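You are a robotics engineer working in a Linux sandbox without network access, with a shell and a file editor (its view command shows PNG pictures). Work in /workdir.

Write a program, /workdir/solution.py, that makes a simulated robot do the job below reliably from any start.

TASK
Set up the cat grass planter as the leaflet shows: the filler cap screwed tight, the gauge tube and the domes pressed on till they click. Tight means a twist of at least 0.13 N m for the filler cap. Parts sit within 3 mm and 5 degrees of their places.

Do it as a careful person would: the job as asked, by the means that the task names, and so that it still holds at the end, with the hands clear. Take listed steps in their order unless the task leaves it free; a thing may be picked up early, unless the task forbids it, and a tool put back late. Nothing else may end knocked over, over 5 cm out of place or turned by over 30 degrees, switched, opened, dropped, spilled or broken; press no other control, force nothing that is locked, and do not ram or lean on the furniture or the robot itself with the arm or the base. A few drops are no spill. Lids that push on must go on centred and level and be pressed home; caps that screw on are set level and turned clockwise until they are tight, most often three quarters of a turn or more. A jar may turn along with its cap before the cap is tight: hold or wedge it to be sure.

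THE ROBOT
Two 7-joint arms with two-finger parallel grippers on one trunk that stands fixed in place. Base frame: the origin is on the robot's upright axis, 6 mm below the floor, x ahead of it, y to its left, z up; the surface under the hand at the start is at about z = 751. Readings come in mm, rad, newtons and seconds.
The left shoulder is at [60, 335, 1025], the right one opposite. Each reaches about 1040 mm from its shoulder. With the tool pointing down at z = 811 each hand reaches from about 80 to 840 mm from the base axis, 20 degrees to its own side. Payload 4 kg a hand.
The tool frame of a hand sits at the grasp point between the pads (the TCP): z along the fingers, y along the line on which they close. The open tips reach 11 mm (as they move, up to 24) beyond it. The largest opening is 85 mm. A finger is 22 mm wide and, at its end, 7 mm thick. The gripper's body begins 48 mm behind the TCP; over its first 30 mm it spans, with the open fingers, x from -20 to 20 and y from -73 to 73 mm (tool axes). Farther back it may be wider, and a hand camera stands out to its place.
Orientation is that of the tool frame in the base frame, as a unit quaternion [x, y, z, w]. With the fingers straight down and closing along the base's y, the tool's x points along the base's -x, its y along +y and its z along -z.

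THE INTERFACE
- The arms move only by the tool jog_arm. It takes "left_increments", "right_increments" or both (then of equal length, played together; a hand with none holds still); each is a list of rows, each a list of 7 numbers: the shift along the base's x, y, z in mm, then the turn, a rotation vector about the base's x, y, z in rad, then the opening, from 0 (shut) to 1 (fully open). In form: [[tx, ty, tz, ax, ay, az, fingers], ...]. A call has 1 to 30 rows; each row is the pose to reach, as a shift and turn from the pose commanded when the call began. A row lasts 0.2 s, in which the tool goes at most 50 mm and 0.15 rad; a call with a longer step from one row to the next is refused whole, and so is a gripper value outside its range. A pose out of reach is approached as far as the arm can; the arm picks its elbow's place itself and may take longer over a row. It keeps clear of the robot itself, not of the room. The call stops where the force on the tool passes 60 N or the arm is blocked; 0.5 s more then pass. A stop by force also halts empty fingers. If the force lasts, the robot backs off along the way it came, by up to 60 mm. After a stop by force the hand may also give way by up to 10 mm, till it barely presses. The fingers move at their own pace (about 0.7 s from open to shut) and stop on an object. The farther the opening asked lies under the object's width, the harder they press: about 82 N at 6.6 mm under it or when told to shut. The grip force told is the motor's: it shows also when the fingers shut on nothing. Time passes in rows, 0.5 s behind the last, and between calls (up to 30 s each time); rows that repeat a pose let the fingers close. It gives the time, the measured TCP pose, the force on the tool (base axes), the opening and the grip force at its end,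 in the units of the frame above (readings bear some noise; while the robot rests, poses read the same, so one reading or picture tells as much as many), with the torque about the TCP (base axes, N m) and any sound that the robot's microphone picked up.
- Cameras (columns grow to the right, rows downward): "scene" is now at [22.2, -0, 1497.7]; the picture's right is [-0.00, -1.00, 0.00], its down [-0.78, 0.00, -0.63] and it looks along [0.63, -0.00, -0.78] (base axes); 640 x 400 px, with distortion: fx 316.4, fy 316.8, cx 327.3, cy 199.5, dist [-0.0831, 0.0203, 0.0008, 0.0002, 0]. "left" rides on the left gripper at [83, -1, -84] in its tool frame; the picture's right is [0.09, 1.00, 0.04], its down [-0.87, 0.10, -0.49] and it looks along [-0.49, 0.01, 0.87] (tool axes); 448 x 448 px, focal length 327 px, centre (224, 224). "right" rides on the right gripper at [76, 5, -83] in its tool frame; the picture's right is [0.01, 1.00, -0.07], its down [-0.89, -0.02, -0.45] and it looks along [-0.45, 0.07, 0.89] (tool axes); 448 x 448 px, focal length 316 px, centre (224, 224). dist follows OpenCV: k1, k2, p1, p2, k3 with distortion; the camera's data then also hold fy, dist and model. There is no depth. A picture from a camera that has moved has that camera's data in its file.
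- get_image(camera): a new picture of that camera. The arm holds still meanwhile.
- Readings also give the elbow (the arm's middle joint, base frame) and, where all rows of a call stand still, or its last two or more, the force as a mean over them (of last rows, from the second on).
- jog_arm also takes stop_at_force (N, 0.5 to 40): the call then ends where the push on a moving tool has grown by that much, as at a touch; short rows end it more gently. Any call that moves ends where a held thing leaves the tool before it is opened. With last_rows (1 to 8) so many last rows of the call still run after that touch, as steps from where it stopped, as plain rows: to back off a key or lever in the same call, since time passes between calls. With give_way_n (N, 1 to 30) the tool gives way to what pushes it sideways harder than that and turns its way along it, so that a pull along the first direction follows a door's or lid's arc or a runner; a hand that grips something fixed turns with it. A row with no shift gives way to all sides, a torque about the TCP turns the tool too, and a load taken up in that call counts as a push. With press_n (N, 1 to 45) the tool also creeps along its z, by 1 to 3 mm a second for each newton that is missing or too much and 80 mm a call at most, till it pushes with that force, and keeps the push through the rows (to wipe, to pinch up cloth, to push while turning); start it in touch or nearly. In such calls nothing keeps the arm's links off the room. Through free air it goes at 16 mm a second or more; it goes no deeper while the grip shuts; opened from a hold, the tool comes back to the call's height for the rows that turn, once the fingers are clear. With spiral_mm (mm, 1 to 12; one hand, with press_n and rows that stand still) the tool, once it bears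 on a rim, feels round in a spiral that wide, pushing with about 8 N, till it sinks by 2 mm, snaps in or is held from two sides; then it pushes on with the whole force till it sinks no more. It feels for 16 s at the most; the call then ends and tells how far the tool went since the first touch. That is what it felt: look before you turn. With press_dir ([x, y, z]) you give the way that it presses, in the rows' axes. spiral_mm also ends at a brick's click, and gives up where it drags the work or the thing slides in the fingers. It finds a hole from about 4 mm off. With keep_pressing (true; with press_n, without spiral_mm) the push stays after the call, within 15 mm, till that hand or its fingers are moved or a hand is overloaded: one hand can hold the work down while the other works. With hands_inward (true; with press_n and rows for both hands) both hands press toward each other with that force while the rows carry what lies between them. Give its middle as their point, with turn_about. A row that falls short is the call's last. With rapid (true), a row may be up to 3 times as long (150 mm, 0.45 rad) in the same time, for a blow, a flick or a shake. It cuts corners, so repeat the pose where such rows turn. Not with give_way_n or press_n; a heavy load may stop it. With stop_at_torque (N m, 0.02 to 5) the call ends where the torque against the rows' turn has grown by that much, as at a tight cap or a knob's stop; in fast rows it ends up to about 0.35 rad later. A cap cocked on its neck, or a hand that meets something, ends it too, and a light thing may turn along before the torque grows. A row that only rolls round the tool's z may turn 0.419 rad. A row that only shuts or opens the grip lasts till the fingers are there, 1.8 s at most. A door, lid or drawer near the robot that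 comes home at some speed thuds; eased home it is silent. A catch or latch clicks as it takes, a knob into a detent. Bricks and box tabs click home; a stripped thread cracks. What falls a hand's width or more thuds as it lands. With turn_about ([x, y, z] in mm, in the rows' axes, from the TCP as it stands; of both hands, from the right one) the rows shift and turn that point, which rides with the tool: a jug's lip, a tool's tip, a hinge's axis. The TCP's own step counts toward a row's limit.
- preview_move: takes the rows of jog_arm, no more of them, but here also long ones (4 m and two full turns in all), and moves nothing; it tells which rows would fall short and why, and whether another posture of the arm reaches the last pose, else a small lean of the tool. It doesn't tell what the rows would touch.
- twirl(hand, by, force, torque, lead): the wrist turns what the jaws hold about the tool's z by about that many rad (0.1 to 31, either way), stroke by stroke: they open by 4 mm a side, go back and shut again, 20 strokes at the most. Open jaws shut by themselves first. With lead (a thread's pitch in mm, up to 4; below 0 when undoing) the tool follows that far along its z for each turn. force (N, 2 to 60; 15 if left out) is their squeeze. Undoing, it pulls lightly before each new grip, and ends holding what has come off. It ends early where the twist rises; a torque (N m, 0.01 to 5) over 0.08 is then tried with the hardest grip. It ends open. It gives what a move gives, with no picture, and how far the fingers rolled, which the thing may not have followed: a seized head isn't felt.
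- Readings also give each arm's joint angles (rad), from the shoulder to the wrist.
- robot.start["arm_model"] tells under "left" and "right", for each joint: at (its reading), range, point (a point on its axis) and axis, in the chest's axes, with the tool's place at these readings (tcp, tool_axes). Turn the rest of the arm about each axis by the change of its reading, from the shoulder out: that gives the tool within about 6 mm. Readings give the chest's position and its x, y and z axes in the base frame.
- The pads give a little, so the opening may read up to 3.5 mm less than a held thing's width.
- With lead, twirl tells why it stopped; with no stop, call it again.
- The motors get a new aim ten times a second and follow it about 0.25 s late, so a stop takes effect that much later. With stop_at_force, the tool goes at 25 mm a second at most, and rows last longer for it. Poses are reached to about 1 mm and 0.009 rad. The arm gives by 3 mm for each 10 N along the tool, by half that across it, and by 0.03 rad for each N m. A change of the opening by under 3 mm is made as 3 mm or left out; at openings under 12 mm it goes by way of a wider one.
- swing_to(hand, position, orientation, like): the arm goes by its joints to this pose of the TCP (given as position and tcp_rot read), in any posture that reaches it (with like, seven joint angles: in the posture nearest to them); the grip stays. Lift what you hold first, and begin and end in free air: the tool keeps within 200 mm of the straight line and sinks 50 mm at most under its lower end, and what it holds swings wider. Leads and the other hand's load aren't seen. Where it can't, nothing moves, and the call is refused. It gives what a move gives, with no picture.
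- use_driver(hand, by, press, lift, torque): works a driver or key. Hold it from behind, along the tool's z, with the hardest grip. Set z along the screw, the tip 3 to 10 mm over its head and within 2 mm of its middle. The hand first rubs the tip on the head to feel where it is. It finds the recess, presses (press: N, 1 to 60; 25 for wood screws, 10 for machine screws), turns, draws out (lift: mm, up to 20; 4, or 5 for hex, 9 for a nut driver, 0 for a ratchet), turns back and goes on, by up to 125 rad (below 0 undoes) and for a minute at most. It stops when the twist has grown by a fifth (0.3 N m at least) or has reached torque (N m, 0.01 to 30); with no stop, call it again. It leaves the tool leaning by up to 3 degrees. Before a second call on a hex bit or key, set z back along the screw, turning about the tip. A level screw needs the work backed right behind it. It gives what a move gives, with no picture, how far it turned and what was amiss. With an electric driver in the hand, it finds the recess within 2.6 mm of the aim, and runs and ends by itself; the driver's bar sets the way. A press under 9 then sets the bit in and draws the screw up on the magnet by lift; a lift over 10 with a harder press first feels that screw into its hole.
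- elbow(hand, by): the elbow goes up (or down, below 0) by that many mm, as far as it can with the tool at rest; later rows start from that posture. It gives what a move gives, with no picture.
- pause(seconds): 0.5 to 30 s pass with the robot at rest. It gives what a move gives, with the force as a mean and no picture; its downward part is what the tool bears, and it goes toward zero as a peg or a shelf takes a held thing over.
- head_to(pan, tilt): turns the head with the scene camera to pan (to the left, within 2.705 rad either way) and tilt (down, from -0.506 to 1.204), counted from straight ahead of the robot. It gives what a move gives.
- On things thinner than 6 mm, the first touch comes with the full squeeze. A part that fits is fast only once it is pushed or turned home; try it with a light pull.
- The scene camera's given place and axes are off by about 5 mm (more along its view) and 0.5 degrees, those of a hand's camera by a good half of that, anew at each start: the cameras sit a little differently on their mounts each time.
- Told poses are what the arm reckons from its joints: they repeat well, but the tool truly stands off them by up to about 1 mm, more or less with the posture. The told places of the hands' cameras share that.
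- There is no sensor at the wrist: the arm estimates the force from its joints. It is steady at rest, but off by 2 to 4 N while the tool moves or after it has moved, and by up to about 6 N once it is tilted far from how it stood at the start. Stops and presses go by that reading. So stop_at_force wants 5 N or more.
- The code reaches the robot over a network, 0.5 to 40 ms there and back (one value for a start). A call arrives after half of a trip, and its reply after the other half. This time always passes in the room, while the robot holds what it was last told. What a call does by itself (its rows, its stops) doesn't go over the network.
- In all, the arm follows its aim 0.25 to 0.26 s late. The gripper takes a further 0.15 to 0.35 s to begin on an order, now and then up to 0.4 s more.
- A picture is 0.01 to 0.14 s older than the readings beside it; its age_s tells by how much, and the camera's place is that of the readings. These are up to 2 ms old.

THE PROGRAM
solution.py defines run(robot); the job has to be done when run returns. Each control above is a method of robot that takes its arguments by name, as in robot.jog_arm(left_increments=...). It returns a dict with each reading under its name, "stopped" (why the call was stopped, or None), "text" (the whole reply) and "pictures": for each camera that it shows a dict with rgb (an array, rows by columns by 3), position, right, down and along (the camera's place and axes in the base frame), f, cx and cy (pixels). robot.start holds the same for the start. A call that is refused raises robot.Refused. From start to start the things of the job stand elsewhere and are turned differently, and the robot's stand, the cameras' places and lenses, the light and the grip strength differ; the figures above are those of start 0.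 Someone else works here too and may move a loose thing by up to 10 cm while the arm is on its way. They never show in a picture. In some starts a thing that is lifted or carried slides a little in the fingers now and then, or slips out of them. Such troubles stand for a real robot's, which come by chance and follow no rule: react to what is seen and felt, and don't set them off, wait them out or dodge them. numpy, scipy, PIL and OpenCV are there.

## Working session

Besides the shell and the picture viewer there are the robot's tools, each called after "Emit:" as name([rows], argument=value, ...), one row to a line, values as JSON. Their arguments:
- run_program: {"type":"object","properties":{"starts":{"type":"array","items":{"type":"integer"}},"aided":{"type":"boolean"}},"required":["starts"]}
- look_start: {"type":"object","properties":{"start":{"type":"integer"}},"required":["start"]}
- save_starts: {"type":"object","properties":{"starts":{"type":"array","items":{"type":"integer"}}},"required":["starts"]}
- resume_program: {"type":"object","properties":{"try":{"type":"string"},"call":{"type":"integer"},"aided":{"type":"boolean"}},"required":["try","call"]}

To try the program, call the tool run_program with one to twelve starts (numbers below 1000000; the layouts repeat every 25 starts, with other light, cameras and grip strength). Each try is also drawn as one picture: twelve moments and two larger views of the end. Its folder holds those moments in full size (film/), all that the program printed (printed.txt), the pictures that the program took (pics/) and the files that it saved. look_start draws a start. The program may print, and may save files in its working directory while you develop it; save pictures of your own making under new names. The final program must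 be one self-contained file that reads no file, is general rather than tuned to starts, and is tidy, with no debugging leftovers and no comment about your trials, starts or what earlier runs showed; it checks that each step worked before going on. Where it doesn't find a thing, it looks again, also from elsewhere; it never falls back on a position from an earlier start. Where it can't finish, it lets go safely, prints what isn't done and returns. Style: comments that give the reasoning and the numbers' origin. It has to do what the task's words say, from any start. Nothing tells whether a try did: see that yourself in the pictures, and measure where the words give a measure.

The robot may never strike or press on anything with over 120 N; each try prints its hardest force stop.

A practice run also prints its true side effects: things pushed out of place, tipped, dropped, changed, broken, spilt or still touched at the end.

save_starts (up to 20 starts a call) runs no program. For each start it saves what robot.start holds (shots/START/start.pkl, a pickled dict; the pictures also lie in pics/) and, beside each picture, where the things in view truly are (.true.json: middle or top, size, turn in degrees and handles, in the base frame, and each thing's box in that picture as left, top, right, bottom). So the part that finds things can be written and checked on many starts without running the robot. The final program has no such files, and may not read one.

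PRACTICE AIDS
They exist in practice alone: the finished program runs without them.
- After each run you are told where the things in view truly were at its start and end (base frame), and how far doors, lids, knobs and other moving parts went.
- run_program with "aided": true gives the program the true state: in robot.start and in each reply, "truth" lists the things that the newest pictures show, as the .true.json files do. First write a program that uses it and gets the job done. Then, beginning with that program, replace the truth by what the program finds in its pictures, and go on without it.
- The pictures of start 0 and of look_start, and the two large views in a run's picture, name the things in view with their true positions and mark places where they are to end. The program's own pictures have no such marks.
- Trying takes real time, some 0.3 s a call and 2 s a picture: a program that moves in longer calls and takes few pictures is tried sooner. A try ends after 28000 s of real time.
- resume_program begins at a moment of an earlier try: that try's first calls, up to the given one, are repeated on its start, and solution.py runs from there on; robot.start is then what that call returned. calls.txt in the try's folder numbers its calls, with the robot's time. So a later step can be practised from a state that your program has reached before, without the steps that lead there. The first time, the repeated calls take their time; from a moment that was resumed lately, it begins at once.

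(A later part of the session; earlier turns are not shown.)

```bash
cd /workdir; cat dev.py; cat tl.py; cat hist.py; cat moved.py; cat ins.py; cat t10.py
```

```text
import glob,pickle
exec(''.join(open(f).read() for f in sorted(glob.glob('/workdir/src/*.py'))))
from mont import *
np.set_printoptions(suppress=True,precision=2,linewidth=200)
def mkview(d,mount=None):
    h=d['cam']
    if h=='scene': return View(d)
    return View(d,mount,Pose(d[h+'_p'],Rotation.from_quat(d[h+'_q']).as_matrix()),d[h+'_gap'])
def draw(v,items,s=2,half=None,out=None,mask=False):
    im=cv2.resize(v.raw.clip(0,255).astype(np.uint8),None,fx=s,fy=s,interpolation=cv2.INTER_CUBIC)
    if mask:
        cs,_=cv2.findContours(cv2.resize(v.covered,None,fx=s,fy=s),cv2.RETR_LIST,cv2.CHAIN_APPROX_NONE); cv2.drawContours(im,cs,-1,(255,0,255),1)
    c=None
    for sh,po in items:
        _,uv,_=v.outline(sh,po)
        for u in uv: cv2.circle(im,tuple(np.round(((u+.5)*s-.5)*16).astype(int)),12,(0,255,255),-1,cv2.LINE_AA,4)
        if c is None and len(uv): c=(uv.min(0)+uv.max(0))/2*s
    im=Image.fromarray(im)
    if half and c is not None: im=im.crop((int(c[0]-half*s),int(c[1]-half*s),int(c[0]+half*s),int(c[1]+half*s)))
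    if out: im=im.resize((out,out),Image.LANCZOS)
    return im
def load(n,s='*'):
    f=open(glob.glob(f'/workdir/runs/{int(n):03d}_start{s}/rec.pkl')[0],'rb'); out=[]
    try:
        while 1: out.append(pickle.load(f))
    except (EOFError,pickle.UnpicklingError): return out
def views(C):
    R={};out=[]
    for i,(n,k,r) in enumerate(C):
        if isinstance(r,str): continue
        if n!='get_image': R.update(r); continue
        h=k['camera']; d=r['pictures'][h]
        v=View(d) if h=='scene' else View(d,None,Pose(R[h+'_position'],Rotation.from_quat(R[h+'_tcp_rot']).as_matrix()),R[h+'_finger_gap'])
        v.cam,v.truth,v.call,v.orig=h,r.get('truth'),i,d['rgb']; out.append(v)
    return out

SURV=[(13,20)]+[(14,s) for s in (100,103,106,109,112,114,117,123)]
KN={'level float':'float','bamboo deck':'deck','seed pot':'pot','seeded peat pellet':'pellet','filler cap':'cap','gauge tube':'tube','sprouting dome':'dome','grass trough':'trough'}
def alltruth(V):
    out=[]
    for v in V:
        for t in v.truth or []:
            if t['name'] in KN and not any(o['name']==t['name'] and np.linalg.norm(np.subtract(o['centre'],t['centre']))<10 for o in out): out.append(dict(t,kind=KN[t['name']]))
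    return out
def survey_views(n,s):
    CAL=pickle.load(open('/workdir/cal.pkl','rb')); V=views(load(n,s))[1:]
    for v in V:
        p,R,mp,mR=CAL[s,v.cam]; T=Pose(p,R); v.camera=v.told*Pose(mp,mR)
        P=T(np.stack([*np.meshgrid(np.arange(-390,391,20.),np.arange(-150,151,20.),[0])],-1).reshape(-1,3)); P=P[v.shows(P)]
        c=v.sample(v.raw,v.project(P)[None])[0]
        g=np.median(c,0); g=np.median(c[np.abs(c/g-1).max(1)<.25],0); v.balance(g); v.grey=g
    return V,T
M0={'left':Pose([-0.84,-0.88,2.71],turn(rad([-0.29,0.4,-0.1]))),'right':Pose([-1.89,2.38,4.83],turn(rad([-0.16,0.1,0.07])))}
T0=Pose([659.7,31.9,759],turn(UP*rad(-92.1)))
def oldviews(n):
    V=[]
    for d in pickle.load(open(f'/workdir/runs/{n:03d}_start0/log.pkl','rb')):
        v=mkview(d,M0.get(d['cam'])); v.tag,v.cam,v.truth=d['tag'],d['cam'],d['truth']
        P=T0(grid(np.arange(-390,391,10.),np.arange(-150,151,10.))); P=P[v.shows(P)]
        if len(P)>20:
            c=v.sample(v.raw,v.project(P)[None])[0]; c=c[np.ptp(c,axis=1)<.25*c.max(1)]
            if len(c): v.balance(np.median(c,0))
        V.append(v)
    return V
def vivid(v,k=2.5):
    import copy; w=copy.copy(v); g=v.rgb.mean(-1,keepdims=True); w.raw=(g+(v.rgb-g)*k)*1.2; return w
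import re
def runviews(n,s):
    """calibrated, balanced views of a run, by call number"""
    d=glob.glob(f'/workdir/runs/{int(n):03d}_start{s}')[0]; M={}
    for l in open(d+'/log.txt'):
        if 'calibrated' in l:
            a=[np.array(x.split(),float) for x in re.findall(r'\[([^\]]*)\]',l)[1:4]]; M[l.split()[2]]=Pose(a[0],turn(rad(a[1]))); tp=a[2]
    C=load(n,s); V=views(C); t=[t for v in V for t in v.truth or [] if t['name']=='grass trough']
    T=Pose(tp,turn(UP*rad(t[0]['yaw'] if t else -90)))
    for v in V:
        if v.cam!='scene': v.camera=v.told*M[v.cam]; balance_on_board(v,T)
    return {v.call:v for v in V},T,C
def true_pose(v,kind,near):
    t=min([t for t in v.truth if KN.get(t['name'])==kind],key=lambda t:np.linalg.norm(np.subtract(t['centre'],near)))
    return Pose(np.array(t['centre'])-UP*t['size'][2]/2,turn(UP*rad(t['yaw']))),t
# timeline: python3 tl.py N S from to [kinds]: calls, tool pose, log lines, truth changes
import sys
from dev import *
n,s,a,b=sys.argv[1],sys.argv[2],int(sys.argv[3]),int(sys.argv[4]); want=sys.argv[5:]
C=load(n,s); L={}
for l in open(glob.glob(f'runs/{int(n):03d}_start{s}/log.txt')[0]):
    m=re.match(r'\[(\d+)\] (.*)',l)
    if m: L.setdefault(int(m[1]),[]).append(re.sub(' +',' ',m[2]))
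seen=[]
for i,(nm,k,r) in enumerate(C[:b+1]):
    ev=[]
    for t in ([] if isinstance(r,str) else r.get('truth') or []):
        if t['name'] not in KN: continue
        key=(KN[t['name']],np.array(t['centre']),t['tilt'])
        if not any(o[0]==key[0] and np.abs(o[1]-key[1]).max()<=1 and abs(o[2]-key[2])<=1 for o in seen):
            seen.append(key)
            if not want or key[0] in want: ev.append(f"{key[0]}{key[1].astype(int).tolist()}t{t['tilt']}".replace(' ',''))
    if i<a: continue
    h=k.get('hand') or k.get('camera') or ('left' if 'left_increments' in k else 'right')
    o=f"{i} {nm[:3]} {h[0]}"
    if nm!='get_image' and not isinstance(r,str):
        R=Rotation.from_quat(r[h+'_tcp_rot']).as_matrix()
        o+=f" {np.round(r[h+'_position']).astype(int).tolist()} {np.degrees(tool_angles(R)).round().astype(int).tolist()}".replace(', ',',')+f" g{r[h+'_finger_gap']:.0f}"+(' STOP' if r['stopped'] else '')+''.join(' '+x[:7] for x in k if 'incr' not in x and nm=='jog_arm' and x!='press_dir')
    print(o,*ev,*['| '+x for x in L.get(i,[])])
# changes of true poses over a run
import sys
from dev import *
C=load(sys.argv[1],sys.argv[2]); last={}
want=sys.argv[3:] 
for i,(n,k,r) in enumerate(C):
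    if isinstance(r,str): continue
    for t in r.get('truth') or []:
        if t['name'] not in KN: continue
        kind=KN[t['name']]
        if want and kind not in want: continue
        key=(kind,tuple(t['centre']),t['yaw'],t['tilt'])
        if key not in last: last[key]=1; print(i,n,*key,{a:b for a,b in t.items() if a not in('name','centre','yaw','tilt','size','box','foot_top_z')} or '')
# unexplained moves of things (no hand near), and slides in the fingers
import sys
from dev import *
for d in sorted(glob.glob(f'runs/{int(sys.argv[1]):03d}_start*')):
    s=d.split('start')[1]
    if sys.argv[2:] and s not in sys.argv[2:]: continue
    C=load(sys.argv[1],s); prev=None; print('--',s)
    known=[]
    for i,(nm,k,r) in enumerate(C):
        if isinstance(r,str) or nm=='get_image': continue
        H={h:Pose(r[h+'_position'],Rotation.from_quat(r[h+'_tcp_rot']).as_matrix()) for h in('left','right')}
        T=[t for t in r['truth'] if t['name'] in KN]
        for t in T:
            c=np.array(t['centre']); same=[o for o in known if o['name']==t['name']]
            n=3 if KN[t['name']] in('pot','pellet','dome') else 1
            free=[o for o in same if not any(u is not t and u['name']==t['name'] and np.linalg.norm(o['c']-u['centre'])<np.linalg.norm(o['c']-c) and np.linalg.norm(o['c']-u['centre'])<12 for u in T)]
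            h=min(H,key=lambda h:np.linalg.norm(H[h].p-c)); loc=H[h].local(c); held=np.linalg.norm(loc)<60 and r[h+'_gripper_force']>4 and r[h+'_finger_gap']>5 and abs(loc[1])<3
            o=min(free,key=lambda o:np.linalg.norm(o['c']-c)*(1 if o['loc'] is None else .02)+(o['loc'] is not None)*3,default=None)
            if o is None or (len(same)<n and np.linalg.norm(o['c']-c)>12 and o['loc'] is None): known.append(dict(name=t['name'],c=c,loc=None,i=i,tilt=t['tilt'])); continue
            if held and o['loc'] is not None:
                if np.linalg.norm(loc-o['loc'])>2.2 or abs(t['tilt']-o['tilt'])>2 and abs(t['tilt']-o['tilt'])<20: print(i,'slide',KN[t['name']],(loc-o['loc']).round(1),o['tilt'],t['tilt'],list(k)[1:])
            elif np.linalg.norm(c-o['c'])>5 and not(np.linalg.norm(c-o['c'])<12 and c[2]>795): print(f"{o['i']}-{i}",'LOST' if o['loc'] is not None else 'moved',KN[t['name']],o['c'],c,o['tilt'],t['tilt'],'hand',h[0],np.linalg.norm(loc).round())
            o.update(c=c,loc=loc if held else None,i=i,tilt=t['tilt'])
# insertions against truth: python3 ins.py N [all]
import sys
from dev import *
ZS=dict(float=8,deck=55.5,cap=80,tube=75.5,pot=34.3,pellet=38.3,dome=88.3)
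for d in sorted(glob.glob(f'runs/{int(sys.argv[1]):03d}_start*')):
    s=d.split('start')[1]; C=load(sys.argv[1],s); z0=[t for c in C[:30] for t in c[2]['truth'] if t['name']=='grass trough'][0]['foot_top_z'][0]; o=[]
    for l in open(d+'/log.txt'):
        if 'calibrated' in l: o.append('z%.1f'%(float(re.findall(r'\[([^\]]*)\]',l)[3].split()[2])-z0))
        if ' inserted ' not in l: continue
        i=int(l[1:l.index(']')]); proud=float(re.findall(r'\[([^\]]*)\]',l)[1].split()[2]); nm,k,r=C[i]; h='left' if 'left_increments' in k else 'right'
        H=Pose(r[h+'_position'],Rotation.from_quat(r[h+'_tcp_rot']).as_matrix())
        t=min([t for t in r['truth'] if t['name'] in KN],key=lambda t:np.linalg.norm(H(UP*18)-t['centre']-UP*(t['size'][2]/2-12))+5*abs(r[h+'_finger_gap']-GRIPS.get({v:k for k,v in NAMES.items()}.get(KN[t['name']]),Grip(0,0,99,0)).width)); kind=KN[t['name']]
        true=t['centre'][2]-t['size'][2]/2-z0-ZS[kind]
        o.append(f"{kind[:3]}{'@%d'%i if proud>2.5 or true>2 else ''}:{proud:.1f}/{true:.0f}"+(f"t{t['tilt']}" if t['tilt']>1 else ''))
    print(s,*o)
# plan all 25 layouts offline from truth
from dev import *
import dev,time
from tr import truth
SH=dict(float=FLOAT,cap=CAP,tube=TUBE,pot=POT,pellet=PELLET,dome=DOME,deck=DECK)
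class R: start={}
import sys
for s in map(int,sys.argv[1:]):
    TT=truth(s)+(truth(s+25) if s<15 else []); TR=[]
    for t in TT:
        if t['name'] in KN and not any(np.linalg.norm(np.subtract(o['centre'],t['centre'])[:2])<15 for o in TR): TR.append(dict(t,kind=KN[t['name']]))
    tt=[t for t in TR if t['kind']=='trough']
    T=Pose([*tt[0]['centre'][:2],tt[0]['foot_top_z'][0]],turn(UP*rad(tt[0]['yaw']))) if tt else Pose([706,-114,748],turn(UP*rad(-97)))
    J=Job(R); J.bench=B=Bench(T); J.planner=Planner(B); hues=[52,120,27]
    for t in TR:
        if t['kind']=='trough': continue
        sh=SH[t['kind']]; c=np.array(t['centre'])
        p=Pose([*c[:2],T.p[2]],turn(UP*rad(t['yaw']))) if t['tilt']<50 else sh.lying(rad(t['yaw']+180*np.random.randint(2))).moved([*c[:2],floor_at(T,c)])
        B.things.append(Thing(sh,p,hues.pop(0) if sh is POT else 0))
    o=[]; t0=time.time()
    for seat in STEPS:
        for k in range(5):
            if not B.loose(seat.shape) or (seat.shape is POT and B.missing(POT)): o.append('?'); break
            plan=J.planner.choose(J.hands,B.suited(seat),seat) or J.planner.make_room(J.hands,B.suited(seat)[0])
            if not plan: o.append(NAMES[seat.shape]+':NONE'); break
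            th=plan.thing
            if plan.cost>2 or seat.shape is TUBE: o.append(f"{NAMES[th.shape][:3]}{'' if plan.seat else '*'}:{plan.hand.name[0]}{np.degrees(tool_angles(plan.pick.R)[1]):.0f}>{np.degrees(tool_angles(plan.place.R)[1]):.0f}/{plan.cost:.1f}")
            th.pose=plan.target
            if plan.seat: th.seat=seat; break
    print(s,*o,round(time.time()-t0),flush=True)
```

```bash
cd /workdir && cat exp/c1.py; ls exp runs runs/021* | head -80
```

```text
def run(robot):
    job = Job(robot); hand = job.hands[1]
    for o in 35, 23, 35, 22, 35, 0, 40:
        hand.grip(o); hand.jog([hand.pose] * 5); print(o, hand.gap, hand.read('gripper_force'), hand.heard, end='; ')
    hand.jog([hand.pose.moved(UP * d) for d in (20, 40, 60)])
exp:
c1.py
e1.py
e2.py
e3.py
e4.py
e5.py
e6.py
e7.py
lib0.py
lib1.py
s1.py

runs:
002_start1
004_start0
005_start0
006_start0
007_start0
008_start0
009_start0
010_start0
011_start0
012_start0
013_start20
014_start100
014_start103
014_start106
014_start109
014_start112
014_start114
014_start117
014_start123
015_start12
016_start12
017_start12
018_start200
018_start201
018_start202
018_start203
018_start204
018_start205
019_start205
020_start205
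021_start200

runs/021_start200:
calls.txt
film
film.png
log.txt
printed.txt
rec.pkl
solution.py
```

```bash
cd /workdir && grep -h -E "pressed|stroke|screw|snap|torque" runs/018_start20[12]/log.txt runs/015_start12/log.txt runs/017_start12/log.txt 2>/dev/null | cut -c1-170 | head -90
```

```text
[78] screw left [10.   26.88 90.  ]
[87] stroke 90 [-0.01] [-2.1 -0.9 11.9] 31.6 30.8 [ 1.9  4.9 -1. ]
[96] stroke 180 [0.13] [-1.7  0.4 11.6] 31.6 30.1 [ 1.7  5.  -1.2]
[103] stroke 269 [0.05] [-0.8  0.3 10.8] 31.6 30.0 [ 1.5  3.7 -0.9]
[109] stroke 359 [0.08] [-2.1 -0.6 12. ] 31.6 30.5 [ 1.5  3.  -0.8]
[115] stroke 449 [0.01] [-0.4 -1.3 12. ] 31.6 30.6 [ 2.3  4.7 -0.9]
[121] stroke 539 [-0.08] [ 0.2 -0.8 10.6] 31.6 30.5 [ 1.2  3.3 -1.2]
[127] stroke 629 [0.02] [-2.6 -0.6 13.4] 31.6 31.2 [ 1.7  4.7 -1.3]
[139] stroke 720 [0.37 0.46 0.45 0.43] [ 1.  -0.4 12. ] 31.6 30.5 [ 1.8  5.1 -1.5]
[183]    reply: stopped in row 15 (left hand): the arm was blocked; the commanded pose is now the measured one snap
[183] pressed left 20 [0.41 0.41 1.57] [0.51 0.41 0.47] [-2.9 -0.7  4.6] snap
[331]    reply: stopped in row 15 (left hand): the arm was blocked; the commanded pose is now the measured one snap
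[331] pressed left 10 [ 0.9  -0.37  0.21] [ 1.2  -0.47 -0.39] [-1.4 -1.6  3.3] snap
[382]    reply: stopped in row 15 (right hand): the arm was blocked; the commanded pose is now the measured one snap
[382] pressed right 20 [0.01 0.42 2.58] [ 0.31 -0.28  1.28] [-5.   0.1  3.3] snap
[406]    reply: stopped in row 15 (left hand): the arm was blocked; the commanded pose is now the measured one snap
[406] pressed left 20 [ 0.55 -0.74  1.05] [ 1.15 -1.14  0.05] [-3.1 -1.3  3.3] snap
[78] screw left [  0.   56.2 150. ]
[84] stroke 150 [0.11] [-3.7 -0.1 11.6] 31.7 19.4 [ 0.2 -0.2 -1.9]
[94] stroke 300 [0.01] [ 3.2  1.  10.5] 31.7 20.0 [ 0.9  1.4 -1.7]
[100] stroke 450 [0.06] [ 0.5  0.8 11.4] 31.7 20.6 [ 0.9  0.2 -1.2]
[106] stroke 600 [0.03] [ 0.6  1.  11.2] 31.7 20.0 [-0.2 -0.6 -1.7]
[116] stroke 729 [0.38 0.36 0.44 0.4 ] [-0.1 -0.2 10.8] 32.0 22.5 [ 0.6  0.2 -2.7]
[172]    reply: None snap
[172] pressed right 10 [0.89 0.25 0.49] [ 0.39 -0.45 -1.21] [-7.4 -2.8 44.8] snap
[349]    reply: stopped in row 15 (left hand): the arm was blocked; the commanded pose is now the measured one snap
[349] pressed left 10 [ 0.92 -0.5   0.27] [ 1.02  0.3  -0.43] [-1.2  2.   3.6] snap
[389]    reply: stopped in row 15 (right hand): the arm was blocked; the commanded pose is now the measured one snap
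[389] pressed right 20 [ 1.68  1.13 -0.06] [ 1.88  1.33 -1.26] [-2.3  0.8  2. ] snap
[436]    reply: stopped in row 15 (left hand): the arm was blocked; the commanded pose is now the measured one snap
[436] pressed left 20 [-0.21 -0.29 -0.39] [ 0.39  0.71 -1.89] [-1.5  2.3  1.2] snap
[86] screw left [  0.    81.79 150.  ]
[92] stroke 150 0.05 [0.   0.16 0.03] [ 0.7 -0.6 -0.4] 31.8 20.0
[96] stroke 300 0.04 [-0.13  0.62  0.08] [2.6 0.8 2.2] 31.8 20.8
[100] stroke 450 -0.04 [ 0.11  0.11 -0.14] [ 0.4 -1.  -0.3] 31.8 20.1
[106] stroke 600 0.11 [-0.18  0.02 -0.05] [-0.2  1.4 -1.8] 31.8 20.6
[111]    reply: stopped in row 20 (left hand): the torque grew by the amount asked; the commanded pose is now the measured one None
[111] stroke 704 -0.12 [-0.12  0.11 -0.13] [-0.1  0.3  0.9] 31.8 20.8
[137]    reply: None snap
[137] pressed left 0 [ 0.78 -0.1   1.73] [-0.02  0.3  -0.47] [-5.1  3.6 43.2] snap
[278]    reply: None snap
[278] pressed left 0 [ 1.68 -0.47  0.83] [ 1.18  0.03 -0.97] [-6.9 -1.5 45.2] snap
[303]    reply: None snap
[303] pressed left 0 [0.57 0.98 0.74] [-0.13  1.18 -0.76] [-5.9  1.3 44.7] snap
[335]    reply: None snap
[335] pressed left 0 [ 0.87 -0.21  0.53] [-0.03 -0.01 -0.87] [-6.3  1.2 44.4] snap
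[4]    reply: stopped in row 23 (left hand): the torque grew by the amount asked; the commanded pose is now the measured one None
[6]    reply: stopped in row 11 (left hand): the torque grew by the amount asked; the commanded pose is now the measured one None
```

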